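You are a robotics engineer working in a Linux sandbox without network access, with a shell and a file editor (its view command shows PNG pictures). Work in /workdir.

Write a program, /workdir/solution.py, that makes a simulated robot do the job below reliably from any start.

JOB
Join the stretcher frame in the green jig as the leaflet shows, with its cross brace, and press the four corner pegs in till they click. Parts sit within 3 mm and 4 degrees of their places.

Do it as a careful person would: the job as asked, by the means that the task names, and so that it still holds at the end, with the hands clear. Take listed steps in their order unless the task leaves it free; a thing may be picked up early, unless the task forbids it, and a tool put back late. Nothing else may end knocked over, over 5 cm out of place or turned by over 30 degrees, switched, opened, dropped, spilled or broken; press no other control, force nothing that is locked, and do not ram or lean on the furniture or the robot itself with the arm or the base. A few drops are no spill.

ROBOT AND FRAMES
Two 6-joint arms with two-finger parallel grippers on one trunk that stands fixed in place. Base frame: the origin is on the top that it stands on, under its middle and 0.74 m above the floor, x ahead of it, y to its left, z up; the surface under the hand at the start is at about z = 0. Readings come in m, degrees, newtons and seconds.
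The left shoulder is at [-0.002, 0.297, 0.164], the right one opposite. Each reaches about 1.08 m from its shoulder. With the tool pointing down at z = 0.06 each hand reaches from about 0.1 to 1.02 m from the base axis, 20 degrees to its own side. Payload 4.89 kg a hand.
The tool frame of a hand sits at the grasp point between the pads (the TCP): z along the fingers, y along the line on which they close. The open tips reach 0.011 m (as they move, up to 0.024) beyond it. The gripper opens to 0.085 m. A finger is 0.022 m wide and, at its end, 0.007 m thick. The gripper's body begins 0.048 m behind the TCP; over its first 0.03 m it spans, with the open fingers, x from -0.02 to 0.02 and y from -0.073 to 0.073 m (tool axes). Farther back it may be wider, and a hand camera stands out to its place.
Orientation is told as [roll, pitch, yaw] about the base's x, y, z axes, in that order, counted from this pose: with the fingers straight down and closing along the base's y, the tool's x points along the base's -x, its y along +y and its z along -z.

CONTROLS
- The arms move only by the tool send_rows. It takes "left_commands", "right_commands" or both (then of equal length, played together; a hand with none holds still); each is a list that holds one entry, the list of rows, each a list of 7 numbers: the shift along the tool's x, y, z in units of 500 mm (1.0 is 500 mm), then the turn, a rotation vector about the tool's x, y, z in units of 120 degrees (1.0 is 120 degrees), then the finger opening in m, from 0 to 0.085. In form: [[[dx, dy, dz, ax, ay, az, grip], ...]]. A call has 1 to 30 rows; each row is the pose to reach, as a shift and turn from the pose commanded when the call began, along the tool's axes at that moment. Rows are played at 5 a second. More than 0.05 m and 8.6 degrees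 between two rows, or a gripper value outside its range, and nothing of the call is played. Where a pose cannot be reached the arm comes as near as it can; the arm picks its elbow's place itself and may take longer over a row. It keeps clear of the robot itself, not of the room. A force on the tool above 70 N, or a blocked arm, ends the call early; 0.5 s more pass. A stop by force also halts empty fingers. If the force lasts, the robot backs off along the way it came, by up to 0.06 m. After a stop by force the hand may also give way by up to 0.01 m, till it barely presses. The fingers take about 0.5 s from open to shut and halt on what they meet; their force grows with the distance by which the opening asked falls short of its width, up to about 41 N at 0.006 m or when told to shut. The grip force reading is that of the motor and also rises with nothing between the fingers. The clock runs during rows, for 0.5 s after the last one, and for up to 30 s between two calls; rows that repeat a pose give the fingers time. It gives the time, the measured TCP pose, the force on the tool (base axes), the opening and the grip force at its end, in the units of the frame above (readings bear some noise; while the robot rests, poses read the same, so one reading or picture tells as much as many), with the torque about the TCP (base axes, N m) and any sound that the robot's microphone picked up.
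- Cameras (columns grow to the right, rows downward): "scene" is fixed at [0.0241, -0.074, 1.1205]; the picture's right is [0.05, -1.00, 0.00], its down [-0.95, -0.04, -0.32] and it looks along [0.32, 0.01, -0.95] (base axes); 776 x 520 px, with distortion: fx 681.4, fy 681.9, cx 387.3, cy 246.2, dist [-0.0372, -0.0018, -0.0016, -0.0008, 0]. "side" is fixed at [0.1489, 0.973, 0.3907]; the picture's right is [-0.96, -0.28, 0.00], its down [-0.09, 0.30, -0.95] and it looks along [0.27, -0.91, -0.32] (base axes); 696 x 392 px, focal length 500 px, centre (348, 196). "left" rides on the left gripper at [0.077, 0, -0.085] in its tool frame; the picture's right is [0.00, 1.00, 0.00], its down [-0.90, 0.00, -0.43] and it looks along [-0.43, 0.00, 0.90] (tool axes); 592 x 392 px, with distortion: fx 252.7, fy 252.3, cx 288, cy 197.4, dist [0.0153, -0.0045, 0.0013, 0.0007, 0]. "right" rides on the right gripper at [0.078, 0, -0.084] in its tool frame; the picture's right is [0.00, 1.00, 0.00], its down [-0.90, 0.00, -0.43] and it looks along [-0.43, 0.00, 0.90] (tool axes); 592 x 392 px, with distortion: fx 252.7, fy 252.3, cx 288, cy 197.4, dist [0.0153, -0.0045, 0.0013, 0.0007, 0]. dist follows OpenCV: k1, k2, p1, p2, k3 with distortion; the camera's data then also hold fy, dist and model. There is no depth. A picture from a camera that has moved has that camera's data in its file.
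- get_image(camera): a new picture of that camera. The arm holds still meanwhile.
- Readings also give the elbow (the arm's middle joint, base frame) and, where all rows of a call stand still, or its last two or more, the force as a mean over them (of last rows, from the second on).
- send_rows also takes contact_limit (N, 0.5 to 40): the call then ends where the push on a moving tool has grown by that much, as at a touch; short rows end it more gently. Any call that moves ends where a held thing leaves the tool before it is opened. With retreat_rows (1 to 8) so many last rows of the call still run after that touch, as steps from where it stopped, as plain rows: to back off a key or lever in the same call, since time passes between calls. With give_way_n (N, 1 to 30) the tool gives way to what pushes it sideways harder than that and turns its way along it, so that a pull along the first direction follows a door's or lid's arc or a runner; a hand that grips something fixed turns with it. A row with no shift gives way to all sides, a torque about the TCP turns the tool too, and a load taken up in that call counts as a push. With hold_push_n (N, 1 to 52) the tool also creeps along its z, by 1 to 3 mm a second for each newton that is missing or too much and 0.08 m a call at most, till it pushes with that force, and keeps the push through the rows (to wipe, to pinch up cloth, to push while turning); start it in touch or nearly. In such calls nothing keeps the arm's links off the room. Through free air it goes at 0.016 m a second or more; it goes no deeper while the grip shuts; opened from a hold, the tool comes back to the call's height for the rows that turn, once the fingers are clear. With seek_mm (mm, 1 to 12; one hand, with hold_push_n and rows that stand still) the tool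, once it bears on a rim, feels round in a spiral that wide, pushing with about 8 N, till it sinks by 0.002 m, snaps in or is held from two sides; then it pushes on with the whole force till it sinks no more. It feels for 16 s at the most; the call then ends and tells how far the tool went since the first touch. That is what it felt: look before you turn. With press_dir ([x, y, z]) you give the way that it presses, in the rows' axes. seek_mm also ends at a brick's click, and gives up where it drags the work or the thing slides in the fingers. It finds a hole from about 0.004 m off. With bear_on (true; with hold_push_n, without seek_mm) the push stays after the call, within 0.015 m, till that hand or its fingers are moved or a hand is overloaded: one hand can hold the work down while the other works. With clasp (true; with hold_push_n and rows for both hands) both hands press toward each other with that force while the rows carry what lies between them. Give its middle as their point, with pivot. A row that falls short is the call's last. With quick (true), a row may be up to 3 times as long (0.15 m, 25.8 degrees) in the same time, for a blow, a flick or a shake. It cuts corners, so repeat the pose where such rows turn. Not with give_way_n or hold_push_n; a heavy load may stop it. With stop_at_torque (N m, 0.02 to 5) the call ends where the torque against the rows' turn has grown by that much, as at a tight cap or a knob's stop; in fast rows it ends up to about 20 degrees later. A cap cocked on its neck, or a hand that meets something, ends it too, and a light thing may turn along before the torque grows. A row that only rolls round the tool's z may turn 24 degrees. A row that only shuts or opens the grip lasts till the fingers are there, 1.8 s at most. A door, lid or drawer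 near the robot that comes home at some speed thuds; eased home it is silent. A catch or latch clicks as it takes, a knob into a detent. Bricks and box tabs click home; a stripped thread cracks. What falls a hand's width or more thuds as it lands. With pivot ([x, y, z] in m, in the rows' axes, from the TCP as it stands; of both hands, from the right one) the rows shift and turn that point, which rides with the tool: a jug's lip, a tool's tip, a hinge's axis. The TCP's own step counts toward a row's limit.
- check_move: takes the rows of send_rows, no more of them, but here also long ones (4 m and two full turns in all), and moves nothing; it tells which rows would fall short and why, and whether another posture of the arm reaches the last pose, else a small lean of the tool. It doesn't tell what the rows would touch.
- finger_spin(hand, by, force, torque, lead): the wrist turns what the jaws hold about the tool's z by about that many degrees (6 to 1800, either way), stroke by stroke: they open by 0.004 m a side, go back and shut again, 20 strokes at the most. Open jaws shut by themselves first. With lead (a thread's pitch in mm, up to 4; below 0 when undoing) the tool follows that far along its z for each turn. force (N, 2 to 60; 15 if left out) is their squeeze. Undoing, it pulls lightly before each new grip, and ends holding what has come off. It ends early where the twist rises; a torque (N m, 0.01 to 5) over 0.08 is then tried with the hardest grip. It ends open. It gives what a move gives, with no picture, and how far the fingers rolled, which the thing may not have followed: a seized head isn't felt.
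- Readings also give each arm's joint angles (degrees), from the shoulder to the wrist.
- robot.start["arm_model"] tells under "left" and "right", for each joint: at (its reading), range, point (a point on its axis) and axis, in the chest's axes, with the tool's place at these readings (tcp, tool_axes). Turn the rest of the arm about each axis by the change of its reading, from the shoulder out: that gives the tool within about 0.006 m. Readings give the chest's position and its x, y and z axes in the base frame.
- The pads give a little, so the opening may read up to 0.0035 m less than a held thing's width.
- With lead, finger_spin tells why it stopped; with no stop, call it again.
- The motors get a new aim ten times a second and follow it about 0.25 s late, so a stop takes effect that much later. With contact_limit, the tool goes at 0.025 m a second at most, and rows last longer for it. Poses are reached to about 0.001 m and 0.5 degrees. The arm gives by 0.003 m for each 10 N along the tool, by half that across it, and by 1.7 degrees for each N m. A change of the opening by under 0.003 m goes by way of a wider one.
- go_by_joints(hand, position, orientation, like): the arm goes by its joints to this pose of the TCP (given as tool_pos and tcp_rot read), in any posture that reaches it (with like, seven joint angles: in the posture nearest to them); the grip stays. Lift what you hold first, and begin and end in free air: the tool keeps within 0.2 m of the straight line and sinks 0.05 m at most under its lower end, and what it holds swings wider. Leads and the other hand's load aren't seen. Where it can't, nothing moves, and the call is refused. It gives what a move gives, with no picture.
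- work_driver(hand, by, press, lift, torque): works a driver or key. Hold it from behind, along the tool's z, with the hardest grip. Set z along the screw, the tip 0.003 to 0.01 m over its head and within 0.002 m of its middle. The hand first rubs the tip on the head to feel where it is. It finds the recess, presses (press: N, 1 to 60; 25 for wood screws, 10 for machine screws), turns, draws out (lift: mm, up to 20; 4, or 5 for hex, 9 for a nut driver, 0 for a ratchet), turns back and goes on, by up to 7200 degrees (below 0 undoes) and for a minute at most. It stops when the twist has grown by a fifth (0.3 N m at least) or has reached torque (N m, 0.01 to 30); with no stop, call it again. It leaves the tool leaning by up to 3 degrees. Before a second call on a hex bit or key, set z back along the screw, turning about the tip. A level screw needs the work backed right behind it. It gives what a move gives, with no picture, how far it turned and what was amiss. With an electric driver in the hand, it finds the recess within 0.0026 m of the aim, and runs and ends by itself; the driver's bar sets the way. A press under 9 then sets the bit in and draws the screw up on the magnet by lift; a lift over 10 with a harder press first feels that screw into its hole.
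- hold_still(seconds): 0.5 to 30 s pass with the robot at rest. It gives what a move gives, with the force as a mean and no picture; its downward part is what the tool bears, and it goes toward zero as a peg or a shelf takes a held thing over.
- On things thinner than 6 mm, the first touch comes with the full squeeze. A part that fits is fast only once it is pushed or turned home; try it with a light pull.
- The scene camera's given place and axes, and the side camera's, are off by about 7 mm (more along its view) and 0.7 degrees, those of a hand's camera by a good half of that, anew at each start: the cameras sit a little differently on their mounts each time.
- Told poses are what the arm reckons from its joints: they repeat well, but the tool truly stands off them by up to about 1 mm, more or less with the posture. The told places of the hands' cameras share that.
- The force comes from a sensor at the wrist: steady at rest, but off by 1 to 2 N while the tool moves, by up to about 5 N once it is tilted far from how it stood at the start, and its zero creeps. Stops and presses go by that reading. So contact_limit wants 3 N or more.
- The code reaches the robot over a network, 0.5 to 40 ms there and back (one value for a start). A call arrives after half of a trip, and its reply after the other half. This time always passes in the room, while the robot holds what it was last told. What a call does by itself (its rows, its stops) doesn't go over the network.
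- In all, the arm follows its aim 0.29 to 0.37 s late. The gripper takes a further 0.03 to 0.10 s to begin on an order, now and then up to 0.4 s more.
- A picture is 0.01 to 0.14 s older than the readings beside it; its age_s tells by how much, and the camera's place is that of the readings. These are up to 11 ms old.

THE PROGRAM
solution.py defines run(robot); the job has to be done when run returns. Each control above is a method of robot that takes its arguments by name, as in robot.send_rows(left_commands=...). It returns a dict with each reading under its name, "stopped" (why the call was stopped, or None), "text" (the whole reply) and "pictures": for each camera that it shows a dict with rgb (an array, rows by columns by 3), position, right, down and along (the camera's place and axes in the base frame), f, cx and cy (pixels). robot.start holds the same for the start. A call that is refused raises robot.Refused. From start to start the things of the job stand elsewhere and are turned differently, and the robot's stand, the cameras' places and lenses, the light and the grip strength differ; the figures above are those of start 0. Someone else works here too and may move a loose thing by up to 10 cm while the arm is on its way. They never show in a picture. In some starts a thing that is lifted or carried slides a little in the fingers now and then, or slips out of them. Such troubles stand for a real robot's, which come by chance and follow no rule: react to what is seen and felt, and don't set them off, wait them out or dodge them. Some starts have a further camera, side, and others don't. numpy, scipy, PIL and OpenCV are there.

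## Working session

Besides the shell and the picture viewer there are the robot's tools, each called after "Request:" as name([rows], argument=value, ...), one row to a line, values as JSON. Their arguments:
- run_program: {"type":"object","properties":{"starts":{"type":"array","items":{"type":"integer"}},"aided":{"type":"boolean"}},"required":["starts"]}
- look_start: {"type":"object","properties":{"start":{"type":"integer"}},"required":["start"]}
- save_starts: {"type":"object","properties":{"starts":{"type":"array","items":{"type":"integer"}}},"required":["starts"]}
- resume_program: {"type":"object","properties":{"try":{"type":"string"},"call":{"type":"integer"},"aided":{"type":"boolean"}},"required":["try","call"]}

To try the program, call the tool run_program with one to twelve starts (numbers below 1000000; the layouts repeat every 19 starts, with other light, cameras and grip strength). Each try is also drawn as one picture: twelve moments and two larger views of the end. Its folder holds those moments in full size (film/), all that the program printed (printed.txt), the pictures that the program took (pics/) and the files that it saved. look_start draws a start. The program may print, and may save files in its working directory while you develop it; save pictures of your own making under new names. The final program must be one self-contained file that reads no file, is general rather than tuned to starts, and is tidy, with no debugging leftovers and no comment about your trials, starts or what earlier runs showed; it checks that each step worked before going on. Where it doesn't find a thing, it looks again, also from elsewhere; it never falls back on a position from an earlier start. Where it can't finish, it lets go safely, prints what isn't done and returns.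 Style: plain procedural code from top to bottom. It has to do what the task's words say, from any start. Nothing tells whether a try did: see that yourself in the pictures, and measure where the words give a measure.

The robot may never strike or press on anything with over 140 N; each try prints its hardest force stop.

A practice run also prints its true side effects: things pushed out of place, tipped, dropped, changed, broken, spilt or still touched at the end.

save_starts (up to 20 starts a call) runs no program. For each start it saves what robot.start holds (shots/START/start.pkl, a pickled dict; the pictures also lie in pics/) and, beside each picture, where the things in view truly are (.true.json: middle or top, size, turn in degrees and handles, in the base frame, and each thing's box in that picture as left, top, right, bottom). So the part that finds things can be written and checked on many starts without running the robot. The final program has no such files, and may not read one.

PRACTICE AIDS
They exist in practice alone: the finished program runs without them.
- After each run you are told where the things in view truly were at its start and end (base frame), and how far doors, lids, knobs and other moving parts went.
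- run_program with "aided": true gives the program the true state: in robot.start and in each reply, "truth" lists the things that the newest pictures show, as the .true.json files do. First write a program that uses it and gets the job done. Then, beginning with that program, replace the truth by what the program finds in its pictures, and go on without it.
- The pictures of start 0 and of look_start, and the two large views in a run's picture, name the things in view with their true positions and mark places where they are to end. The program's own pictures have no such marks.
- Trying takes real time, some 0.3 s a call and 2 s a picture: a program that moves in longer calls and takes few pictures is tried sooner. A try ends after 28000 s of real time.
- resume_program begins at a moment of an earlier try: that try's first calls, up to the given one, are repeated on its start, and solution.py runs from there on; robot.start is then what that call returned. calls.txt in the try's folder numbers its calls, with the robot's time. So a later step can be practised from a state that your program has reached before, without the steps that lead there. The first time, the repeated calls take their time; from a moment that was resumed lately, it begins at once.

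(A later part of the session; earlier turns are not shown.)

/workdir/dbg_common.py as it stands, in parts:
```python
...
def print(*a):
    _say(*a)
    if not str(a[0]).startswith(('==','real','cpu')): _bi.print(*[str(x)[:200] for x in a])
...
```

Request:
run_program(starts=[1012,1013,1014,1015,1016,1017,1018,1019,1020,1021,1022,1023], aided=false)

```text
start 1012: the program ran to its end; ended at 1091 s after 646 calls; force stops 0; side effects: none; picture: runs/042_start1012/film.png
truly, at the start (base frame, m): stretcher jig middle [0.293, 0.002, 0.028], turned 179.0 degrees; long stretcher bar middle [0.359, 0.25, 0.023], turned 0.0 degrees; short stretcher bar middle [0.359, -0.154, 0.023], turned 0.0 degrees; long stretcher bar middle [0.256, 0.322, 0.023], turned -176.0 degrees; short stretcher bar middle [0.491, -0.382, 0.009], turned -176.0 degrees; cross brace middle [0.401, 0.457, 0.021], turned -52.0 degrees; corner peg middle [0.229, -0.403, 0.014], turned 82.0 degrees; corner peg middle [0.198, -0.148, 0.014], turned 76.0 degrees; corner peg middle [0.512, -0.31, 0.028], turned -42.0 degrees; stretcher leaflet middle [0.631, 0.029, 0.133], turned -90.0 degrees; stretcher work board middle [0.359, 0.048, 0.016], turned -90.0 degrees
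truly, at the end (base frame, m): stretcher jig middle [0.293, 0.002, 0.028], turned 179.0 degrees; long stretcher bar middle [0.294, 0.088, 0.043], turned -1.0 degrees; short stretcher bar middle [0.404, 0.0, 0.043], turned 89.0 degrees; long stretcher bar middle [0.291, -0.084, 0.043], turned -1.0 degrees; short stretcher bar middle [0.182, 0.004, 0.043], turned 89.0 degrees; cross brace middle [0.293, 0.002, 0.043], turned -91.0 degrees; corner peg middle [0.406, 0.086, 0.05], turned -171.0 degrees; corner peg middle [0.184, 0.09, 0.05], turned 104.0 degrees; corner peg middle [0.402, -0.085, 0.05], turned 107.0 degrees; corner peg middle [0.18, -0.082, 0.049], turned -3.0 degrees; stretcher leaflet middle [0.631, 0.029, 0.133], turned -90.0 degrees
Setback: the cross brace has slipped.
The cross brace has left the fingers.
The frame is joined, and its four pegs are pressed home.

start 1013: the program ran to its end; ended at 886 s after 544 calls; force stops 0; side effects: none; picture: runs/042_start1013/film.png
truly, at the start (base frame, m): stretcher jig middle [0.33, 0.11, 0.028], turned 94.0 degrees; long stretcher bar middle [0.309, 0.3, 0.023], turned 0.0 degrees; short stretcher bar middle [0.219, -0.116, 0.023], turned -2.0 degrees; long stretcher bar middle [0.309, 0.368, 0.023], turned 0.0 degrees; short stretcher bar middle [0.476, -0.318, 0.009], turned -124.0 degrees; cross brace middle [0.332, 0.508, 0.021], turned 60.0 degrees; corner peg middle [0.136, -0.012, 0.014], turned 163.0 degrees; corner peg middle [0.318, -0.208, 0.028], turned -114.0 degrees; corner peg middle [0.141, -0.067, 0.014], turned 158.0 degrees; corner peg middle [0.184, -0.262, 0.028], turned -24.0 degrees; stretcher leaflet middle [0.577, 0.098, 0.133], turned -90.0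 degrees; stretcher work board middle [0.309, 0.098, 0.016], turned -90.0 degrees
truly, at the end (base frame, m): stretcher jig middle [0.33, 0.11, 0.028], turned 94.0 degrees; long stretcher bar middle [0.245, 0.105, 0.043], turned 94.0 degrees; short stretcher bar middle [0.323, 0.221, 0.043], turned 4.0 degrees; long stretcher bar middle [0.415, 0.116, 0.043], turned 94.0 degrees; short stretcher bar middle [0.337, -0.001, 0.043], turned -176.0 degrees; cross brace middle [0.33, 0.11, 0.043], turned 4.0 degrees; corner peg middle [0.252, -0.006, 0.05], turned 42.0 degrees; corner peg middle [0.423, 0.005, 0.05], turned -112.0 degrees; corner peg middle [0.408, 0.226, 0.05], turned -35.0 degrees; corner peg middle [0.237, 0.215, 0.049], turned -22.0 degrees; stretcher leaflet middle [0.577, 0.098, 0.133], turned -90.0 degrees; stretcher work board middle [0.309, 0.098, 0.016], turned -90.0 degrees
The frame is joined, and its four pegs are pressed home.

start 1014: the program ran to its end; ended at 975 s after 577 calls; force stops 0; side effects: none; picture: runs/042_start1014/film.png
truly, at the start (base frame, m): stretcher jig middle [0.263, 0.104, 0.028], turned -96.0 degrees; long stretcher bar middle [0.309, 0.3, 0.023], turned 0.0 degrees; short stretcher bar middle [0.309, -0.104, 0.023], turned 0.0 degrees; long stretcher bar middle [0.309, 0.368, 0.023], turned 0.0 degrees; short stretcher bar middle [0.309, -0.172, 0.023], turned 0.0 degrees; cross brace middle [0.307, 0.521, 0.018], turned 155.0 degrees; corner peg middle [0.434, -0.106, 0.028], turned 128.0 degrees; corner peg middle [0.493, -0.257, 0.014], turned 38.0 degrees; corner peg middle [0.25, -0.326, 0.014], turned 104.0 degrees; corner peg middle [0.155, -0.224, 0.028], turned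 136.0 degrees; stretcher leaflet middle [0.581, -0.005, 0.133], turned -89.0 degrees; stretcher work board middle [0.309, 0.098, 0.016], turned -90.0 degrees
truly, at the end (base frame, m): stretcher jig middle [0.263, 0.104, 0.028], turned -96.0 degrees; long stretcher bar middle [0.348, 0.095, 0.043], turned 84.0 degrees; short stretcher bar middle [0.25, -0.006, 0.043], turned -7.0 degrees; long stretcher bar middle [0.178, 0.114, 0.043], turned 84.0 degrees; short stretcher bar middle [0.275, 0.214, 0.043], turned -6.0 degrees; cross brace middle [0.263, 0.104, 0.043], turned -7.0 degrees; corner peg middle [0.336, -0.016, 0.05], turned 138.0 degrees; corner peg middle [0.36, 0.205, 0.05], turned 20.0 degrees; corner peg middle [0.19, 0.224, 0.049], turned 162.0 degrees; corner peg middle [0.166, 0.003, 0.05], turned 147.0 degrees; stretcher leaflet middle [0.581, -0.005, 0.133], turned -89.0 degrees; stretcher work board middle [0.309, 0.098, 0.016], turned -90.0 degrees
The frame is joined, and its four pegs are pressed home.

start 1015: the program ran to its end; ended at 1042 s after 627 calls; force stops 0; side effects: none; picture: runs/042_start1015/film.png
truly, at the start (base frame, m): stretcher jig middle [0.276, 0.039, 0.028], turned 0.0 degrees; long stretcher bar middle [0.32, 0.244, 0.023], turned -172.0 degrees; short stretcher bar middle [0.359, -0.154, 0.023], turned 0.0 degrees; long stretcher bar middle [0.384, 0.33, 0.023], turned 3.0 degrees; short stretcher bar middle [0.282, -0.215, 0.023], turned -7.0 degrees; cross brace middle [0.308, 0.418, 0.023], turned -177.0 degrees; corner peg middle [0.448, -0.373, 0.014], turned 96.0 degrees; corner peg middle [0.455, -0.339, 0.028], turned 32.0 degrees; corner peg middle [0.232, -0.289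, 0.028], turned 162.0 degrees; corner peg middle [0.531, -0.257, 0.014], turned 135.0 degrees; stretcher work board middle [0.359, 0.048, 0.016], turned -90.0 degrees; stretcher leaflet middle [0.627, 0.05, 0.133], turned -90.0 degrees
truly, at the end (base frame, m): stretcher jig middle [0.276, 0.039, 0.028], turned 0.0 degrees; long stretcher bar middle [0.276, -0.047, 0.043], turned -180.0 degrees; short stretcher bar middle [0.387, 0.039, 0.043], turned 90.0 degrees; long stretcher bar middle [0.275, 0.124, 0.043], turned 0.0 degrees; short stretcher bar middle [0.165, 0.038, 0.043], turned -90.0 degrees; cross brace middle [0.276, 0.039, 0.043], turned -90.0 degrees; corner peg middle [0.386, 0.125, 0.049], turned 151.0 degrees; corner peg middle [0.165, -0.047, 0.049], turned 155.0 degrees; corner peg middle [0.164, 0.124, 0.05], turned -167.0 degrees; corner peg middle [0.387, -0.046, 0.05], turned 162.0 degrees; stretcher leaflet middle [0.628, 0.05, 0.133], turned -90.0 degrees
Setback: the long bar cannot be made out between the fingers.
Setback: the long bar cannot be made out between the fingers.
Setback: the long bar cannot be made out between the fingers.
The frame is joined, and its four pegs are pressed home.

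start 1016: the program ran to its end; ended at 1013 s after 588 calls; force stops 0; side effects: none; picture: runs/042_start1016/film.png
truly, at the start (base frame, m): stretcher jig middle [0.359, 0.098, 0.028], turned -90.0 degrees; long stretcher bar middle [0.359, 0.3, 0.023], turned 0.0 degrees; short stretcher bar middle [0.359, -0.104, 0.023], turned 0.0 degrees; long stretcher bar middle [0.408, 0.421, 0.023], turned 13.0 degrees; short stretcher bar middle [0.38, -0.206, 0.023], turned 2.0 degrees; cross brace middle [0.301, 0.514, 0.009], turned -180.0 degrees; corner peg middle [0.291, -0.336, 0.014], turned -178.0 degrees; corner peg middle [0.235, -0.336, 0.014], turned 143.0 degrees; corner peg middle [0.21, -0.2, 0.028], turned -127.0 degrees; corner peg middle [0.302, -0.358, 0.014], turned 86.0 degrees; stretcher leaflet middle [0.627, 0.098, 0.133], turned -90.0 degrees; stretcher work board middle [0.359, 0.098, 0.016], turned -90.0 degrees
truly, at the end (base frame, m): stretcher jig middle [0.359, 0.098, 0.028], turned -90.0 degrees; long stretcher bar middle [0.445, 0.098, 0.043], turned -90.0 degrees; short stretcher bar middle [0.359, -0.013, 0.043], turned 0.0 degrees; long stretcher bar middle [0.273, 0.098, 0.043], turned -90.0 degrees; short stretcher bar middle [0.359, 0.21, 0.043], turned 180.0 degrees; cross brace middle [0.359, 0.099, 0.043], turned -180.0 degrees; corner peg middle [0.273, -0.013, 0.05], turned -114.0 degrees; corner peg middle [0.445, 0.209, 0.05], turned -170.0 degrees; corner peg middle [0.273, 0.209, 0.05], turned -72.0 degrees; corner peg middle [0.445, -0.013, 0.049], turned 119.0 degrees; stretcher leaflet middle [0.627, 0.098, 0.133], turned -90.0 degrees; stretcher work board middle [0.359, 0.098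, 0.016], turned -90.0 degrees
The frame is joined, and its four pegs are pressed home.

start 1017: the program ran to its end; ended at 989 s after 600 calls; force stops 0; side effects: none; picture: runs/042_start1017/film.png
truly, at the start (base frame, m): stretcher jig middle [0.309, 0.098, 0.028], turned -90.0 degrees; long stretcher bar middle [0.309, 0.3, 0.023], turned 0.0 degrees; short stretcher bar middle [0.292, -0.136, 0.023], turned 177.0 degrees; long stretcher bar middle [0.325, 0.371, 0.023], turned -169.0 degrees; short stretcher bar middle [0.273, -0.199, 0.023], turned 6.0 degrees; cross brace middle [0.247, 0.463, 0.023], turned -177.0 degrees; corner peg middle [0.429, -0.156, 0.028], turned -173.0 degrees; corner peg middle [0.142, -0.056, 0.014], turned -179.0 degrees; corner peg middle [0.469, -0.216, 0.014], turned 151.0 degrees; corner peg middle [0.24, -0.341, 0.014], turned -76.0 degrees; stretcher leaflet middle [0.58, 0.102, 0.133], turned -91.0 degrees; stretcher work board middle [0.309, 0.098, 0.016], turned -90.0 degrees
truly, at the end (base frame, m): stretcher jig middle [0.309, 0.098, 0.028], turned -90.0 degrees; long stretcher bar middle [0.223, 0.098, 0.043], turned -90.0 degrees; short stretcher bar middle [0.309, 0.209, 0.043], turned 180.0 degrees; long stretcher bar middle [0.394, 0.098, 0.043], turned -90.0 degrees; short stretcher bar middle [0.309, -0.013, 0.043], turned 0.0 degrees; cross brace middle [0.309, 0.098, 0.043], turned 180.0 degrees; corner peg middle [0.224, -0.013, 0.05], turned -141.0 degrees; corner peg middle [0.394, 0.209, 0.05], turned -25.0 degrees; corner peg middle [0.394, -0.013, 0.05], turned 172.0 degrees; corner peg middle [0.223, 0.209, 0.05], turned -28.0 degrees; stretcher leaflet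 middle [0.58, 0.102, 0.133], turned -91.0 degrees; stretcher work board middle [0.309, 0.098, 0.016], turned -90.0 degrees
The frame is joined, and its four pegs are pressed home.

start 1018: the program ran to its end; ended at 1118 s after 635 calls; force stops 0; side effects: none; picture: runs/042_start1018/film.png
truly, at the start (base frame, m): stretcher jig middle [0.359, 0.098, 0.028], turned -90.0 degrees; long stretcher bar middle [0.359, 0.3, 0.023], turned 0.0 degrees; short stretcher bar middle [0.359, -0.104, 0.023], turned 0.0 degrees; long stretcher bar middle [0.359, 0.368, 0.023], turned 0.0 degrees; short stretcher bar middle [0.214, -0.321, 0.02], turned -106.0 degrees; cross brace middle [0.348, 0.491, 0.023], turned 55.0 degrees; corner peg middle [0.473, -0.32, 0.014], turned 118.0 degrees; corner peg middle [0.337, -0.326, 0.014], turned -124.0 degrees; corner peg middle [0.183, -0.138, 0.014], turned 173.0 degrees; corner peg middle [0.428, -0.202, 0.028], turned 155.0 degrees; stretcher leaflet middle [0.628, 0.104, 0.133], turned -90.0 degrees; stretcher work board middle [0.359, 0.098, 0.016], turned -90.0 degrees
truly, at the end (base frame, m): stretcher jig middle [0.359, 0.098, 0.028], turned -90.0 degrees; long stretcher bar middle [0.273, 0.098, 0.043], turned -90.0 degrees; short stretcher bar middle [0.359, -0.013, 0.043], turned 0.0 degrees; long stretcher bar middle [0.444, 0.098, 0.043], turned 90.0 degrees; short stretcher bar middle [0.359, 0.21, 0.043], turned 0.0 degrees; cross brace middle [0.359, 0.098, 0.043], turned 0.0 degrees; corner peg middle [0.444, 0.209, 0.049], turned 167.0 degrees; corner peg middle [0.273, 0.209, 0.05], turned -61.0 degrees; corner peg middle [0.445, -0.013, 0.05], turned 88.0 degrees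; corner peg middle [0.274, -0.013, 0.05], turned -172.0 degrees; stretcher leaflet middle [0.628, 0.104, 0.133], turned -90.0 degrees; stretcher work board middle [0.359, 0.098, 0.016], turned -90.0 degrees
Setback: the fingers did not get the peg.
The frame is joined, and its four pegs are pressed home.

start 1019: the program ran to its end; ended at 967 s after 579 calls; force stops 0; side effects: none; picture: runs/042_start1019/film.png
truly, at the start (base frame, m): stretcher jig middle [0.355, -0.068, 0.028], turned -90.0 degrees; long stretcher bar middle [0.359, 0.15, 0.023], turned 0.0 degrees; short stretcher bar middle [0.285, -0.286, 0.023], turned 4.0 degrees; long stretcher bar middle [0.359, 0.218, 0.023], turned 0.0 degrees; short stretcher bar middle [0.518, -0.472, 0.016], turned 69.0 degrees; cross brace middle [0.323, 0.311, 0.023], turned -162.0 degrees; corner peg middle [0.276, -0.355, 0.028], turned 120.0 degrees; corner peg middle [0.406, -0.371, 0.028], turned -83.0 degrees; corner peg middle [0.144, -0.128, 0.014], turned 171.0 degrees; corner peg middle [0.327, -0.475, 0.014], turned -130.0 degrees; stretcher leaflet middle [0.627, -0.052, 0.133], turned -90.0 degrees; stretcher work board middle [0.359, -0.052, 0.016], turned -90.0 degrees
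truly, at the end (base frame, m): stretcher jig middle [0.355, -0.068, 0.028], turned -90.0 degrees; long stretcher bar middle [0.27, -0.069, 0.043], turned -90.0 degrees; short stretcher bar middle [0.354, 0.043, 0.043], turned 0.0 degrees; long stretcher bar middle [0.441, -0.068, 0.043], turned -90.0 degrees; short stretcher bar middle [0.355, -0.179, 0.043], turned -180.0 degrees; cross brace middle [0.355, -0.068, 0.043], turned -179.0 degrees; corner peg middle [0.269, 0.042, 0.05], turned 140.0 degrees; corner peg middle [0.441, -0.179, 0.05], turned -59.0 degrees; corner peg middle [0.44, 0.043, 0.05], turned -67.0 degrees; corner peg middle [0.27, -0.18, 0.049], turned -53.0 degrees; stretcher leaflet middle [0.627, -0.052, 0.133], turned -90.0 degrees; stretcher work board middle [0.359, -0.052, 0.016], turned -90.0 degrees
The frame is joined, and its four pegs are pressed home.

start 1020: the program ran to its end; ended at 1356 s after 806 calls; force stops 0; side effects: none; picture: runs/042_start1020/film.png
truly, at the start (base frame, m): stretcher jig middle [0.309, 0.098, 0.028], turned -90.0 degrees; long stretcher bar middle [0.309, 0.3, 0.023], turned 0.0 degrees; short stretcher bar middle [0.478, -0.3, 0.02], turned 123.0 degrees; long stretcher bar middle [0.309, 0.368, 0.023], turned 0.0 degrees; short stretcher bar middle [0.309, -0.172, 0.023], turned 0.0 degrees; cross brace middle [0.297, 0.517, 0.018], turned 19.0 degrees; corner peg middle [0.278, -0.356, 0.014], turned 9.0 degrees; corner peg middle [0.093, -0.194, 0.008], turned -84.0 degrees; corner peg middle [0.122, -0.275, 0.014], turned -128.0 degrees; corner peg middle [0.141, -0.145, 0.014], turned -87.0 degrees; stretcher leaflet middle [0.577, 0.098, 0.133], turned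 -90.0 degrees; stretcher work board middle [0.309, 0.098, 0.016], turned -90.0 degrees
truly, at the end (base frame, m): stretcher jig middle [0.309, 0.098, 0.028], turned -90.0 degrees; long stretcher bar middle [0.223, 0.098, 0.043], turned 90.0 degrees; short stretcher bar middle [0.309, 0.209, 0.043], turned 180.0 degrees; long stretcher bar middle [0.395, 0.098, 0.043], turned 90.0 degrees; short stretcher bar middle [0.309, -0.013, 0.043], turned 180.0 degrees; cross brace middle [0.309, 0.098, 0.043], turned 180.0 degrees; corner peg middle [0.395, -0.013, 0.05], turned 36.0 degrees; corner peg middle [0.223, -0.013, 0.05], turned -55.0 degrees; corner peg middle [0.395, 0.209, 0.05], turned -40.0 degrees; corner peg middle [0.223, 0.209, 0.049], turned -152.0 degrees; stretcher leaflet middle [0.577, 0.098, 0.133], turned -90.0 degrees; stretcher work board middle [0.309, 0.098, 0.016], turned -90.0 degrees
Setback: the left arm was stopped: stopped in row 12 (left hand): the held thing left the tool; the commanded pose is now the measured one.
The long bar has left the fingers.
Setback: the left hand was stopped: stopped in row 5 (left hand): the held thing left the tool; the commanded pose is now the measured one.
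The long bar has left the fingers.
Setback: the left hand was stopped: stopped in row 5 (left hand): the held thing left the tool; the commanded pose is now the measured one.
The long bar has left the fingers.
Setback: the left hand was stopped: stopped in row 5 (left hand): the held thing left the tool; the commanded pose is now the measured one.
The long bar has left the fingers.
Setback: the left arm was stopped: stopped in row 11 (left hand): the held thing left the tool; the commanded pose is now the measured one.
The peg has left the fingers.
The frame is joined, and its four pegs are pressed home.

start 1021: the program ran to its end; ended at 952 s after 561 calls; force stops 0; side effects: none; picture: runs/042_start1021/film.png
truly, at the start (base frame, m): stretcher jig middle [0.309, 0.098, 0.028], turned -90.0 degrees; long stretcher bar middle [0.309, 0.3, 0.023], turned 0.0 degrees; short stretcher bar middle [0.259, -0.14, 0.023], turned -165.0 degrees; long stretcher bar middle [0.317, 0.376, 0.023], turned 167.0 degrees; short stretcher bar middle [0.121, -0.088, 0.009], turned -88.0 degrees; cross brace middle [0.25, 0.49, 0.023], turned 17.0 degrees; corner peg middle [0.334, -0.347, 0.014], turned -98.0 degrees; corner peg middle [0.294, -0.223, 0.028], turned 151.0 degrees; corner peg middle [0.439, -0.276, 0.028], turned 125.0 degrees; corner peg middle [0.358, -0.211, 0.028], turned -36.0 degrees; stretcher leaflet middle [0.585, 0.094, 0.133], turned -91.0 degrees; stretcher work board middle [0.309, 0.098, 0.016], turned -90.0 degrees
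truly, at the end (base frame, m): stretcher jig middle [0.309, 0.098, 0.028], turned -90.0 degrees; long stretcher bar middle [0.223, 0.098, 0.043], turned 90.0 degrees; short stretcher bar middle [0.308, 0.209, 0.043], turned -180.0 degrees; long stretcher bar middle [0.395, 0.098, 0.043], turned -90.0 degrees; short stretcher bar middle [0.309, -0.013, 0.043], turned 0.0 degrees; cross brace middle [0.309, 0.098, 0.043], turned 0.0 degrees; corner peg middle [0.394, 0.209, 0.049], turned -33.0 degrees; corner peg middle [0.395, -0.013, 0.05], turned 163.0 degrees; corner peg middle [0.223, 0.21, 0.05], turned -173.0 degrees; corner peg middle [0.224, -0.013, 0.05], turned -12.0 degrees; stretcher leaflet middle [0.585, 0.094, 0.133], turned -91.0 degrees; stretcher work board middle [0.309, 0.098, 0.016], turned -90.0 degrees
The frame is joined, and its four pegs are pressed home.

start 1022: the program ran to its end; ended at 958 s after 587 calls; force stops 0; side effects: none; picture: runs/042_start1022/film.png
truly, at the start (base frame, m): stretcher jig middle [0.324, 0.11, 0.028], turned 88.0 degrees; long stretcher bar middle [0.309, 0.3, 0.023], turned 0.0 degrees; short stretcher bar middle [0.309, -0.104, 0.023], turned 0.0 degrees; long stretcher bar middle [0.386, 0.353, 0.023], turned -3.0 degrees; short stretcher bar middle [0.303, -0.205, 0.023], turned -8.0 degrees; cross brace middle [0.249, 0.551, 0.009], turned -168.0 degrees; corner peg middle [0.136, -0.196, 0.014], turned 89.0 degrees; corner peg middle [0.232, -0.35, 0.014], turned -71.0 degrees; corner peg middle [0.351, -0.311, 0.014], turned -149.0 degrees; corner peg middle [0.166, -0.023, 0.028], turned 71.0 degrees; stretcher leaflet middle [0.577, 0.098, 0.133], turned -90.0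 degrees; stretcher work board middle [0.309, 0.098, 0.016], turned -90.0 degrees
truly, at the end (base frame, m): stretcher jig middle [0.324, 0.11, 0.028], turned 88.0 degrees; long stretcher bar middle [0.238, 0.113, 0.043], turned 88.0 degrees; short stretcher bar middle [0.321, -0.001, 0.043], turned -2.0 degrees; long stretcher bar middle [0.409, 0.108, 0.043], turned -92.0 degrees; short stretcher bar middle [0.327, 0.221, 0.043], turned -2.0 degrees; cross brace middle [0.324, 0.11, 0.043], turned -2.0 degrees; corner peg middle [0.235, 0.002, 0.05], turned 120.0 degrees; corner peg middle [0.241, 0.224, 0.049], turned -22.0 degrees; corner peg middle [0.412, 0.219, 0.05], turned -49.0 degrees; corner peg middle [0.406, -0.003, 0.05], turned 69.0 degrees; stretcher leaflet middle [0.577, 0.098, 0.133], turned -90.0 degrees; stretcher work board middle [0.309, 0.098, 0.016], turned -90.0 degrees
The frame is joined, and its four pegs are pressed home.

start 1023: the program ran to its end; ended at 1075 s after 667 calls; force stops 0; side effects: none; picture: runs/042_start1023/film.png
truly, at the start (base frame, m): stretcher jig middle [0.265, 0.087, 0.028], turned -173.0 degrees; long stretcher bar middle [0.286, 0.276, 0.023], turned 177.0 degrees; short stretcher bar middle [0.361, -0.102, 0.023], turned 3.0 degrees; long stretcher bar middle [0.39, 0.39, 0.023], turned 13.0 degrees; short stretcher bar middle [0.307, -0.345, 0.009], turned -176.0 degrees; cross brace middle [0.315, 0.517, 0.009], turned 179.0 degrees; corner peg middle [0.135, -0.254, 0.014], turned 150.0 degrees; corner peg middle [0.244, -0.168, 0.028], turned 21.0 degrees; corner peg middle [0.305, -0.169, 0.028], turned -105.0 degrees; corner peg middle [0.483, -0.201, 0.014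], turned 114.0 degrees; stretcher leaflet middle [0.586, 0.116, 0.133], turned -90.0 degrees; stretcher work board middle [0.309, 0.098, 0.016], turned -90.0 degrees
truly, at the end (base frame, m): stretcher jig middle [0.265, 0.087, 0.028], turned -173.0 degrees; long stretcher bar middle [0.276, 0.002, 0.043], turned 7.0 degrees; short stretcher bar middle [0.375, 0.101, 0.043], turned 97.0 degrees; long stretcher bar middle [0.254, 0.171, 0.043], turned 7.0 degrees; short stretcher bar middle [0.155, 0.073, 0.043], turned 97.0 degrees; cross brace middle [0.265, 0.086, 0.043], turned -83.0 degrees; corner peg middle [0.364, 0.185, 0.049], turned -153.0 degrees; corner peg middle [0.386, 0.016, 0.05], turned 45.0 degrees; corner peg middle [0.144, 0.157, 0.05], turned -95.0 degrees; corner peg middle [0.166, -0.012, 0.049], turned 151.0 degrees; stretcher leaflet middle [0.586, 0.116, 0.133], turned -90.0 degrees; stretcher work board middle [0.309, 0.098, 0.016], turned -90.0 degrees
Setback: the left hand was stopped: stopped in row 7 (left hand): the held thing left the tool; the commanded pose is now the measured one.
The long bar has left the fingers.
Setback: the right hand was stopped: stopped in row 7 (right hand): the held thing left the tool; the commanded pose is now the measured one.
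The short bar has left the fingers.
Setback: the short bar has slipped.
The short bar has left the fingers.
The frame is joined, and its four pegs are pressed home.
```

View /workdir/runs/042_start1020/film.png

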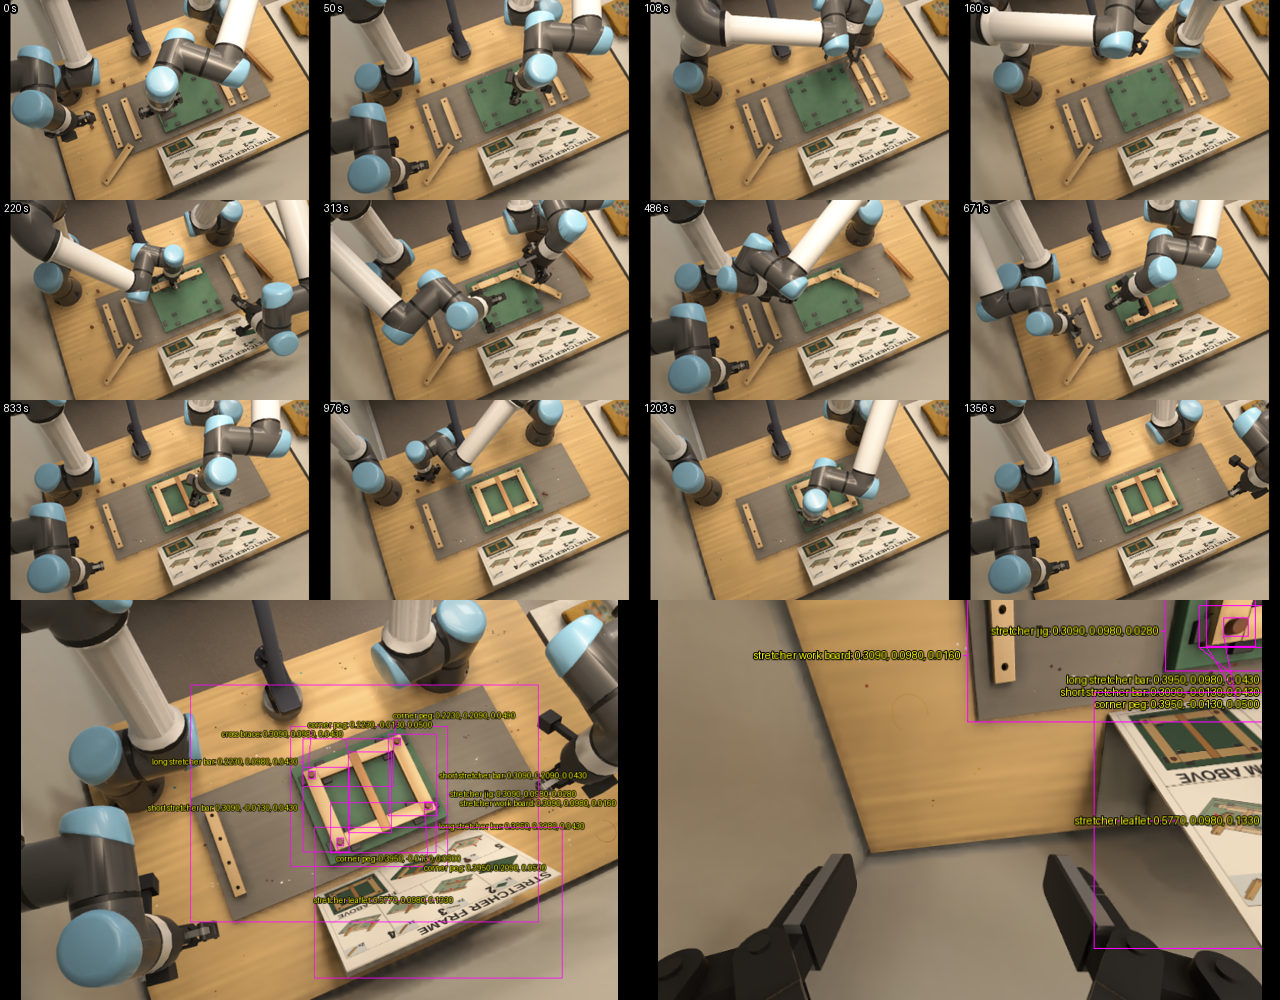

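```bash
cd /workdir && ls runs/042_start1020 && ls runs/042_start1020/pics | wc -l && head -c 6000 runs/042_start1020/calls.txt
```

```text
calls.txt
film
film.png
pics
printed.txt
solution.py
296
1 1.3 s send_rows
2 15.9 s send_rows
3 19.3 s send_rows
4 20.5 s send_rows
5 27.2 s send_rows
6 29.9 s send_rows
7 29.9 s get_image
8 31.9 s send_rows
9 31.9 s get_image
10 34.6 s send_rows
11 37.2 s send_rows
12 37.2 s get_image
13 39.3 s send_rows
14 39.3 s get_image
15 42.0 s send_rows
16 42.0 s get_image
17 42.6 s check_move
18 45.5 s send_rows
19 45.5 s get_image
20 46.0 s check_move
21 50.2 s send_rows
22 52.8 s send_rows
23 52.8 s get_image
24 53.0 s check_move
25 57.2 s send_rows
26 58.5 s send_rows
27 58.5 s get_image
28 58.7 s check_move
29 62.9 s send_rows
30 67.3 s send_rows
31 67.3 s get_image
32 67.6 s check_move
33 71.6 s send_rows
34 71.6 s check_move
35 75.8 s send_rows
36 75.8 s get_image
37 76.0 s check_move
38 80.3 s send_rows
39 82.9 s send_rows
40 82.9 s get_image
41 83.1 s check_move
42 87.3 s send_rows
43 91.5 s send_rows
44 94.6 s send_rows
45 94.6 s get_image
46 94.8 s check_move
47 99.0 s send_rows
48 102.1 s send_rows
49 103.3 s send_rows
50 103.3 s check_move
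51 107.6 s send_rows
52 107.6 s get_image
53 108.3 s check_move
54 112.0 s send_rows
55 112.0 s get_image
56 112.2 s check_move
57 116.4 s send_rows
58 119.0 s send_rows
59 119.0 s check_move
60 123.3 s send_rows
61 127.5 s send_rows
62 131.7 s send_rows
63 134.8 s send_rows
64 134.8 s get_image
65 135.0 s check_move
66 139.2 s send_rows
67 141.0 s send_rows
68 141.1 s get_image
69 141.3 s check_move
70 145.5 s send_rows
71 148.9 s send_rows
72 148.9 s get_image
73 149.2 s check_move
74 153.4 s send_rows
75 155.2 s send_rows
76 155.2 s get_image
77 155.5 s check_move
78 159.8 s send_rows
79 161.6 s send_rows
80 161.6 s get_image
81 161.6 s get_image
82 169.6 s check_move
83 173.8 s send_rows
84 178.1 s send_rows
85 179.9 s send_rows
86 179.9 s get_image
87 180.2 s check_move
88 184.0 s send_rows
89 184.0 s get_image
90 188.6 s send_rows
91 188.6 s check_move
92 192.6 s send_rows
93 192.6 s get_image
94 193.9 s send_rows
95 195.1 s send_rows
96 196.4 s send_rows
97 200.1 s send_rows
98 201.5 s send_rows
99 203.6 s send_rows
100 203.6 s get_image
101 203.8 s check_move
102 207.5 s send_rows
103 207.5 s get_image
104 209.8 s send_rows
105 209.8 s get_image
106 211.2 s send_rows
107 212.5 s send_rows
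108 213.7 s send_rows
109 214.9 s send_rows
110 216.2 s send_rows
111 217.4 s send_rows
112 219.6 s send_rows
113 221.0 s send_rows
114 222.8 s send_rows
115 224.7 s send_rows
116 224.8 s check_move
117 226.2 s send_rows
118 227.4 s send_rows
119 228.6 s send_rows
120 229.9 s send_rows
121 232.4 s send_rows
122 234.0 s send_rows
123 234.3 s check_move
124 238.9 s send_rows
125 240.7 s send_rows
126 240.8 s get_image
127 241.0 s check_move
128 245.3 s send_rows
129 246.7 s send_rows
130 246.7 s get_image
131 247.0 s check_move
132 249.8 s send_rows
133 249.9 s get_image
134 250.1 s check_move
135 254.3 s send_rows
136 257.8 s send_rows
137 257.8 s get_image
138 262.0 s send_rows
139 262.0 s check_move
140 266.3 s send_rows
141 266.3 s get_image
142 267.6 s send_rows
143 268.8 s send_rows
144 270.0 s send_rows
145 273.7 s send_rows
146 275.5 s send_rows
147 277.6 s send_rows
148 277.6 s get_image
149 277.9 s check_move
150 282.1 s send_rows
151 286.3 s send_rows
152 289.6 s send_rows
153 289.9 s check_move
154 294.1 s send_rows
155 296.8 s send_rows
156 298.3 s hold_still
157 299.8 s send_rows
158 300.0 s check_move
159 303.2 s send_rows
160 304.9 s send_rows
161 304.9 s get_image
162 305.1 s check_move
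163 309.3 s send_rows
164 313.0 s send_rows
165 313.0 s get_image
166 313.3 s check_move
167 315.1 s send_rows
168 315.1 s get_image
169 315.3 s check_move
170 319.0 s send_rows
171 319.0 s get_image
172 319.8 s check_move
173 322.2 s send_rows
174 322.2 s get_image
175 322.4 s check_move
176 324.9 s send_rows
177 324.9 s get_image
178 329.4 s send_rows
179 329.4 s check_move
180 333.4 s send_rows
181 333.4 s get_image
182 334.7 s send_rows
183 335.9 s send_rows
184 337.1 s send_rows
185 339.9 s send_rows
186 341.3 s send_rows
187 343.4 s send_rows
188 344.9 s hold_still
189 346.8 s send_rows
190 347.0 s check_move
191 351.2 s send_rows
192 355.4 s send_rows
193 355.5 s check_move
194 358.1 s send_rows
195 359.5 s send_rows
196 359.5 s get_image
197 359.9 s check_move
198 364.1 s send_rows
199 367.7 s send_rows
200 367.7 s get_image
201 368.0 s check_move
202 370.3 s send_rows
203 370.3 s get_image
204 370.5 s check_move
205 375.1 s send_rows
206 375.2 s get_image
207 376.1 s check_move
208 378.7 s send_rows
209 378.7 s get_image
210 379.0 s check_move
211 382.0 s send_rows
212 382.0 s get_image
213 386.5 s send_rows
214 386.5 s check_move
215 390.7 s send_rows
216 392.2 s send_rows
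217 392.2 s get_image
218 393.4 s send_rows
219 394.7 s send_rows
220 395.9 s send_rows
221 398.6 s send_rows
222 400.1 s send_rows
223 402.1 s send_rows
224 403.7 s hold_still
225 405.1 s send_rows
226 405.4 s check_move
227 409.6 s send_rows
228 412.2 s send_rows
229 412.2 s check_move
230 414.7 s send_rows
231 416.1 s send_rows
232 416.1 s get_image
233 416.4 s check_move
234 420.6 s send_rows
235 423.1 s send_rows
236 423.1 s get_image
237 423.4 s check_move
238 428.0 s send_rows
239 428.0 s get_image
240 428.3 s check_move
241 432.3 s send_rows
242 432.4 s get_image
243 433.2 s check_move
244 437.4 s send_rows
245 439.2 s send_rows
246 439.3 s get_image
247 439.6 s check_move
248 443.8 s send_rows
249 447.0 s send_rows
250 447.0 s get_image
251 452.0 s send_rows
252 452.1 s check_move
253 456.3 s send_rows
254 459.3 s send_rows
255 460.6 s send_rows
256 460.6 s check_move
257 464.2 s send_rows
258 464.2 s get_image
259 465.5 s send_rows
260 466.7 s send_rows
261 467.9 s send_rows
262 470.6 s send_rows
263 472.0 s send_rows
264 474.0 s send_rows
265 475.5 s hold_still
266 476.9 s send_rows
267 477.2 s check_move
268 479.8 s send_rows
269 481.2 s send_rows
270 481.2 s get_image
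271 481.6 s check_move
272 486.0 s send_rows
273 486.0 s get_image
274 486.4 s check_move
275 489.2 s send_rows
276 489.2 s get_image
277 489.5 s check_move
2
```

```bash
cd /workdir && ls runs/042_start1020/pics | grep png | sed -n 25,75p | tr '\n' ' '; cat > tmp/s1020.py <<'E'
import sys,glob,os
from PIL import Image, ImageDraw
fs=sorted(glob.glob('/workdir/runs/042_start1020/pics/*.png'))
calls=[l.split() for l in open('/workdir/runs/042_start1020/calls.txt')]
imgs=[c for c in calls if c[-1]=='get_image']
print(len(fs),len(imgs))
print([os.path.basename(f) for f in fs[:8]])
E
python tmp/s1020.py
```

```text
106_right.png 110_left.png 114_right.png 122_right.png 126_right.png 128_right.png 151_right.png 156_left.png 159_left.png 163_left.png 168_left.png 176_left.png 190_left.png 195_right.png 198_left.png 201_left.png 204_left.png 207_right.png 212_left.png 228_left.png 232_right.png 236_left.png 239_left.png 242_left.png 245_right.png 251_left.png 267_left.png 271_left.png 274_left.png 277_left.png 282_right.png 286_right.png 295_left.png 307_left.png 311_left.png 314_left.png 317_left.png 320_left.png 324_right.png 332_left.png 339_left.png 343_left.png 345_left.png 367_left.png 372_left.png 376_left.png 380_left.png 385_left.png 393_left.png 398_left.png 400_left.png 148 144
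['000_left.png', '000_right.png', '000_scene.png', '000_side.png', '009_left.png', '011_left.png', '015_right.png', '017_right.png']
```

```bash
cd /workdir && sed -n 1,400p src/p6*.py | head -420
```

```text
# ---------------------------------------------------------------- choosing grasps
# A grasp is the tool's pose in the part's frame, the width between the pads, and a cost.

def pad_pose(width, pitch, lowest, corner=0.0):
    """The tool coming down z, pitched about its closing line, with its lowest corner at a height."""
    slant = np.sin(np.radians(pitch))
    rise = 0.011 * abs(slant) - corner * abs(slant)
    return (shift(z=lowest + rise) @ turn("y", pitch) @ shift(x=-corner * np.sign(slant))
            @ DOWN @ shift(z=-fingertip_reach(width)))


def bar_grasps(shape):
    """Grasps across a bar from each of its four sides, at places along it, more or less pitched and deep."""
    half_length, half_width, half_height = shape.bounds[1]
    offsets = ((-0.05, -0.035, 0.035, 0.05, -0.075, 0.075) if shape is LONG_BAR
               else (-0.012, -0.03, -0.052, 0.012, 0.03, 0.052))
    grasps = []
    for roll, offset, pitch, depth in product((0, 90, 180, 270), offsets, (0, -15, 15, -30, 30), (0.0145, 0.0085)):
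        top, width = (half_width, 2 * half_height) if roll % 180 else (half_height, 2 * half_width)
        tool = turn("x", roll) @ shift(x=offset) @ pad_pose(width, pitch, top - depth)
        x, _, z = apply(inverse(tool), (LAP * (shape is LONG_BAR) - half_length, 0, 0)) - (0.077, 0, -0.085)
        end_out_of_sight = x > 0.17 * z
        cost = abs(offset) * 10 + abs(pitch) / 25 + 1.5 * (depth < 0.012) + 3 * end_out_of_sight
        grasps.append(Record(pose=tool, width=width, cost=cost))
    return grasps


def peg_grasps():
    """Grasps on the head or the shaft of a peg that stands either way up, or lies."""
    head, shaft = 2 * HEAD_RADIUS, 2 * SHAFT_RADIUS
    grasps = [Record(pose=pad_pose(head, pitch, 0.002, abs(pitch) / 6000), width=head, cost=abs(pitch) / 15)
              for pitch in (0, -10, 10, -20, 20, -30, 30)]
    grasps += [Record(pose=pad_pose(head, pitch, -0.0048), width=head, cost=4.0) for pitch in (-55, 55)]
    grasps += [Record(pose=turn("y", 180) @ pad_pose(shaft, pitch, 0.004, abs(pitch) / 6000),
                      width=shaft, cost=abs(pitch) / 15)
               for pitch in (0, -15, 15, -30, 30)]
    by_the_shaft = (0, 0, 0.0145, 0), (0, 7, 0.0145, 1.5), (PEG_SLOPE, 0, 0.0155, 4)
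    for side, (slope, pitch, offset, cost) in product((-1, 1), by_the_shaft):
        tool = turn("y", side * (90 - slope)) @ shift(x=side * offset) @ pad_pose(shaft, side * pitch, -0.0058)
        grasps.append(Record(pose=tool, width=shaft, cost=cost))
    lying = [(offset, 0, 0.0055, 1.0) for offset in (-0.002, 0.0055, 0.013)] + [(0.0055, 0, 0.002, 7.0)]
    lying += [(0.0055, pitch, 0.0062, 5.0) for pitch in (-35, -20, 20, 35)]
    for side, slope, (offset, pitch, depth, cost) in product((-1, 1), (0, PEG_SLOPE), lying):
        tool = (turn("y", side * (90 - slope)) @ shift(x=-side * offset)
                @ pad_pose(head, pitch, -depth, abs(pitch) / 4500))
        grasps.append(Record(pose=tool, width=head, cost=cost + slope / 20))
    return grasps


MEETING_GAP, MEETING_COST, TIGHT_COST = 0.09, 7.0, 12.0
GRASPS = {shape.name: peg_grasps() if shape is PEG else bar_grasps(shape) for shape, _ in PART_COUNTS}


def same_poses(shape, place):
    """The poses in which the shape fills the same space."""
    return place @ np.array([turn("z", angle) for angle in range(0, 360, 15 if shape is PEG else 180)])


def gripper_points(opening):
    boxes = gripper_boxes(opening)
    fingers = boxes[:, 1, 2] > -0.001
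    return np.concatenate([surface_points(boxes[fingers], 0.007), surface_points(boxes[~fingers], 0.018),
                           surface_points(WRIST_AND_CAMERA, 0.018)])


def finger_room(tools, opening, things):
    """For each pose of the tool, how far the gripper stays from the table and the things."""
    return distance_to_things(apply(tools, gripper_points(opening)), things).min(axis=-1)


def raised(tool, height):
    """The tool drawn up by a height, square to its closing line so that the fingers pass the part."""
    way = unit(UP - tool[..., 2:3, 1] * tool[..., :3, 1])
    lifted = np.array(tool)
    lifted[..., :3, 3] += way * (height / np.maximum(way[..., 2], 0.5))[..., None]
    return lifted


def over(tool):
    """The pose above a grasp from which the tool can travel."""
    return raised(tool, np.maximum(TRAVEL_HEIGHT + 0.04 - tool[..., 2, 3], 0.04))


def access_costs(world, hand, shape, grasp, tools, things):
    """For each pose of the tool, the cost of coming down to it with that grasp, and the opening for it."""
    costs, openings = np.full(len(tools), np.inf), np.zeros(len(tools))
    chosen = np.flatnonzero((tools[:, 2, 2] < -0.55) & ~np.isnan(postures_for(hand, tools)).any(axis=1))
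    if not len(chosen):
        return costs, openings
    ways = np.array([tools[chosen], raised(tools[chosen], np.full(len(chosen), 0.02)), over(tools[chosen])])
    postures, load = postures_for(hand, ways), thing(shape, inverse(grasp.pose))
    rooms = [spare_room(world, hand, postures, aside, load, opening=grasp.width + 0.014) for aside in (RESTING, FOLDED)]
    rooms = [room.reshape(-1, len(chosen)).min(axis=0) for room in rooms]
    room = np.maximum(*rooms)
    base = (1.5 * (rooms[0] < 0.002) + TIGHT_COST * (room < 0.002) + 40 * np.maximum(0.025 - room, 0)
            + 3 * (1 + tools[chosen, 2, 2])
            + 0.002 * np.abs(postures[:len(chosen), 5]) + 3 * np.maximum(-MIRROR[hand][1, 1] * tools[chosen, 1, 3], 0))
    fine = room > -0.008
    for refused in world.refused[hand]:
        fine &= ~(np.abs(postures[:len(chosen)] - refused).max(axis=1) < 10)
    for play_each_side, penalty in ((0.007, 0), (0.003, 1.5)) if fine.any() else ():
        opening = grasp.width + 2 * play_each_side
        clear = finger_room(ways[:2, fine], opening, things).min(axis=0)
        cost = np.where(clear > 0.001, base[fine] + penalty + 400 * np.maximum(0.003 - clear, 0), np.inf)
        better = cost < costs[chosen[fine]]
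        costs[chosen[fine][better]], openings[chosen[fine][better]] = cost[better], opening
    return costs, openings


def best_access(world, hand, shape, grasp, places, things):
    """The cheapest way to hold a part with that grasp at one of the places, or None."""
    poses = np.concatenate([same_poses(shape, place) for place in places])
    costs, openings = access_costs(world, hand, shape, grasp, poses @ grasp.pose, things)
    best = costs.argmin()
    if np.isinf(costs[best]):
        return None
    return Record(hand=hand, grasp=grasp, pose=poses[best], opening=openings[best], cost=costs[best] + grasp.cost,
                  place=best * len(places) // len(poses))


def accesses(world, hand, shape, places, things):
    options = [best_access(world, hand, shape, grasp, places, things) for grasp in GRASPS[shape.name]]
    return sorted((option for option in options if option), key=lambda option: option.cost)


def gripper_thing(tool, opening):
    return thing(make_shape("gripper", np.concatenate([gripper_boxes(opening), WRIST_AND_CAMERA]), []), tool)


def plan_meeting(world, giver, shape, held, takings, failures=0):
    """Where the giver should hold the part out, and how the other hand should take it; or None."""
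    taker, generator, best = OTHER[giver], np.random.default_rng(failures), None
    blocker = [gripper_thing(shift(z=1) @ held.pose @ shift(z=-back), held.width + 0.012) for back in (0, 0.03)]
    pairs = []
    for taking in takings:
        grasps = same_poses(shape, np.eye(4))[::3 if shape is PEG else 1] @ taking.grasp.pose
        ways = shift(z=1) @ np.array([grasps @ shift(z=-back) for back in (0, 0.03, 0.06)])
        clear = finger_room(ways, taking.grasp.width + 0.014, blocker).min(axis=0)
        pairs += [(taking.cost + 60 * max(0.02 - room, 0), taking.grasp, grasp)
                  for room, grasp in zip(clear, grasps) if room > 0.004]
    count = 5000
    poses = np.tile(np.eye(4), (count, 1, 1))
    poses[:, :3, :3] = Rotation.from_quat(generator.normal(size=(count, 4))).as_matrix()
    poses[:, :3, 3] = generator.uniform((-0.17, -0.25, 0.12), (0.05, 0.25, 0.3), (count, 3)) + world.board.pose[:3, 3]
    for cost, grasp, taken in sorted(pairs, key=lambda pair: pair[0])[:10]:
        postures = [postures_for(hand, poses @ tool @ shift(z=-back))
                    for hand, tool in ((giver, held.pose), (taker, taken)) for back in (0, MEETING_GAP)]
        in_range = (np.array(postures) > JOINT_LOW) & (np.array(postures) < JOINT_HIGH)
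        fine = np.flatnonzero(in_range.all(axis=(0, 2)))[:200]
        if not len(fine):
            continue
        gives, takes = [each[fine] for each in postures[:2]], [each[fine] for each in postures[2:]]
        rooms = [spare_room(world, giver, each, takes[0], thing(shape, inverse(held.pose)), True) for each in gives]
        rooms += [spare_room(world, taker, each, gives[0], thing(shape, inverse(taken)), True) for each in takes]
        room = np.concatenate(rooms).min(axis=0)
        lowest = np.min([arm_spheres(hand, each, 0.05)[0][:, 20:, 2].min(axis=1)
                         for hand, group in ((giver, gives), (taker, takes)) for each in group], axis=0)
        effort = np.abs(gives[0] - RESTING).sum(axis=1) + np.abs(takes[0] - RESTING).sum(axis=1)
        total = cost + 60 * np.maximum(0.03 - room, 0) + 0.003 * effort + 6 * poses[fine, 2, 3]
        total += failures * generator.random(len(total))
        total[(room < 0.003) | (lowest < TRAVEL_HEIGHT + 0.045)] = np.inf
        if total.min() < (best.cost if best else np.inf):
            best = Record(cost=total.min(), pose=poses[fine[total.argmin()]], taken=taken, width=grasp.width)
    return best


def plan_pick(world, part, places):
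    """How to pick the part up: best so that it can go straight to a place, else by way of the other hand.

    Failing both, any grasp will do to put it down elsewhere. None if there is no grasp at all.
    The more tries have failed, the more freely another grasp is chosen.
    """
    things = known_things(world, part)
    picks = [pick for hand in HANDS for pick in accesses(world, hand, part.shape, [part.pose], things)]
    for pick, chance in zip(picks, np.random.default_rng(part.tries).random(len(picks))):
        pick.cost += chance * (part.tries - 1) * 2
    picks.sort(key=lambda pick: pick.cost)
    placings = {hand: accesses(world, hand, part.shape, places, things) if places and picks else [] for hand in HANDS}
    direct = [(pick.cost + placing.cost, pick) for pick in picks for placing in placings[pick.hand]
              if placing.grasp is pick.grasp]
    cost, best = min(direct, key=lambda option: option[0], default=(np.inf, picks[0] if picks else None))
    for pick in picks[:12]:
        if (pick.cost + MEETING_COST < cost
                and plan_meeting(world, pick.hand, part.shape, pick.grasp, placings[OTHER[pick.hand]])):
            return pick
    return best


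def plan_press(world, points, pitches, things, way=(0, 0, 0)):
    """The hand and its pose to press with closed fingers on one of the points and draw it along the way; or None."""
    options = []
    for hand, (rank, point), pitch in product(HANDS, enumerate(points), pitches):
        press = Record(pose=pad_pose(0.0, pitch, 0.0), width=0.0)
        tools = same_poses(PEG, shift(*point)) @ press.pose
        effort = np.nan_to_num(np.abs(postures_for(hand, tools) - posture(world, hand)).sum(axis=1) / 150)
        costs = access_costs(world, hand, PEG, press, tools, things)[0]
        if np.any(way):
            costs = np.maximum(costs, access_costs(world, hand, PEG, press, shift(*way) @ tools, things)[0])
        costs += effort + abs(pitch) / 6 + 2 * rank
        options.append(Record(cost=costs.min(), hand=hand, tool=tools[costs.argmin()], way=way))
    best = min(options, key=lambda option: option.cost)
    return best if np.isfinite(best.cost) else None


def ways_to_drag(world, part, things):
    """Level shifts on which the part meets nothing; first those that give it the most room near the jig.

    A part that has long been stuck may graze things and push pegs aside.
    """
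    stuck = part.tries > 4
    things = [item for item in things if not (stuck and item.shape is PEG)]

    def room(points):
        return np.minimum(distances_to_room(world, points).min(axis=0),
                          length(np.abs(points[..., :2]) - ARM_BASE[:2]) - 0.08)

    def gaps(points):
        return np.minimum(distance_to_things(points, things), room(points))

    points, middle = apply(part.pose, part.shape.surface) + 0.003 * UP, part.pose[:3, 3]
    angles = [*(heading(world.board.pose) + np.arange(0, 360, 15)), heading(part.pose), heading(part.pose) + 180]
    distances = (0.05, 0.07) if part.shape is PEG else (0.02, 0.035, 0.05, 0.08, 0.14, 0.2)
    ways = np.array([radial(angle) * distance for angle, distance in product(angles, distances)])
    tightest = np.min([gaps(points + share * ways[:, None]) for share in (0.1, 0.2, 0.4, 0.6, 0.8, 1)], axis=(0, 2))
    ways = ways[(tightest > min(gaps(points).min() - 0.001, 0) - 0.002 * stuck) & on_the_table(world, middle + ways)]
    spine = apply(part.pose, np.outer(np.linspace(-0.6, 0.6, 5) * part.shape.bounds[1, 0], (1, 0, 0))) - 0.003 * UP
    round_it = np.concatenate([spine + radial(angle) * radius
                               for angle in range(0, 360, 30) for radius in (0.02, 0.028, 0.036)])
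    worth = ((gaps(round_it + ways[:, None]) > 0.001).mean(axis=1)
             + 4 * room(points + ways[:, None]).clip(max=0.08).mean(axis=1))
    worth -= 0.7 * length(middle + ways - world.jig.pose[:3, 3]) + 0.5 * length(ways)
    return ways[np.argsort(-worth + np.random.default_rng(part.tries).normal(0, 0.003 * part.tries, len(ways)))]


def plan_drag(world, part):
    """How to bring the part to where it can be gripped, or else to where it has more room.

    The closed fingers press on a bar and draw it; a peg they push from behind.
    """
    things, points = known_things(world, part), apply(part.pose, part.shape.surface)
    spine = apply(part.pose, np.outer(np.array([0, -0.3, 0.3, -0.6, 0.6]) * part.shape.bounds[1, 0], (1, 0, 0)))
    spots = [(*spot, points[length(points[:, :2] - spot) < 0.014, 2].max()) for spot in spine[:, :2]]
    ways = ways_to_drag(world, part, things)[:30]
    freeing = (way for way in ways if any(access.cost < TIGHT_COST for hand in HANDS for access in
                                          accesses(world, hand, part.shape, [shift(*way) @ part.pose], things)))
    for group in (islice(freeing, 4), ways[:4], ways[4:]):
        drags = []
        for rank, way in enumerate(group):
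            if part.shape is PEG:
                spots = (*part.pose[:2, 3], points[:, 2].min() + 0.003) - np.outer((0.022, 0.028, 0.034), unit(way))
            drag = plan_press(world, spots, (0, -12, 12, -30, 30, -45, 45), things + [part] * (part.shape is PEG), way)
            drags += [(drag.cost + 1.5 * rank, drag)] if drag else []
        if drags:
            return min(drags, key=lambda option: option[0])[1]
    raise Setback("no hand can get at the %s" % part.shape.name)
```

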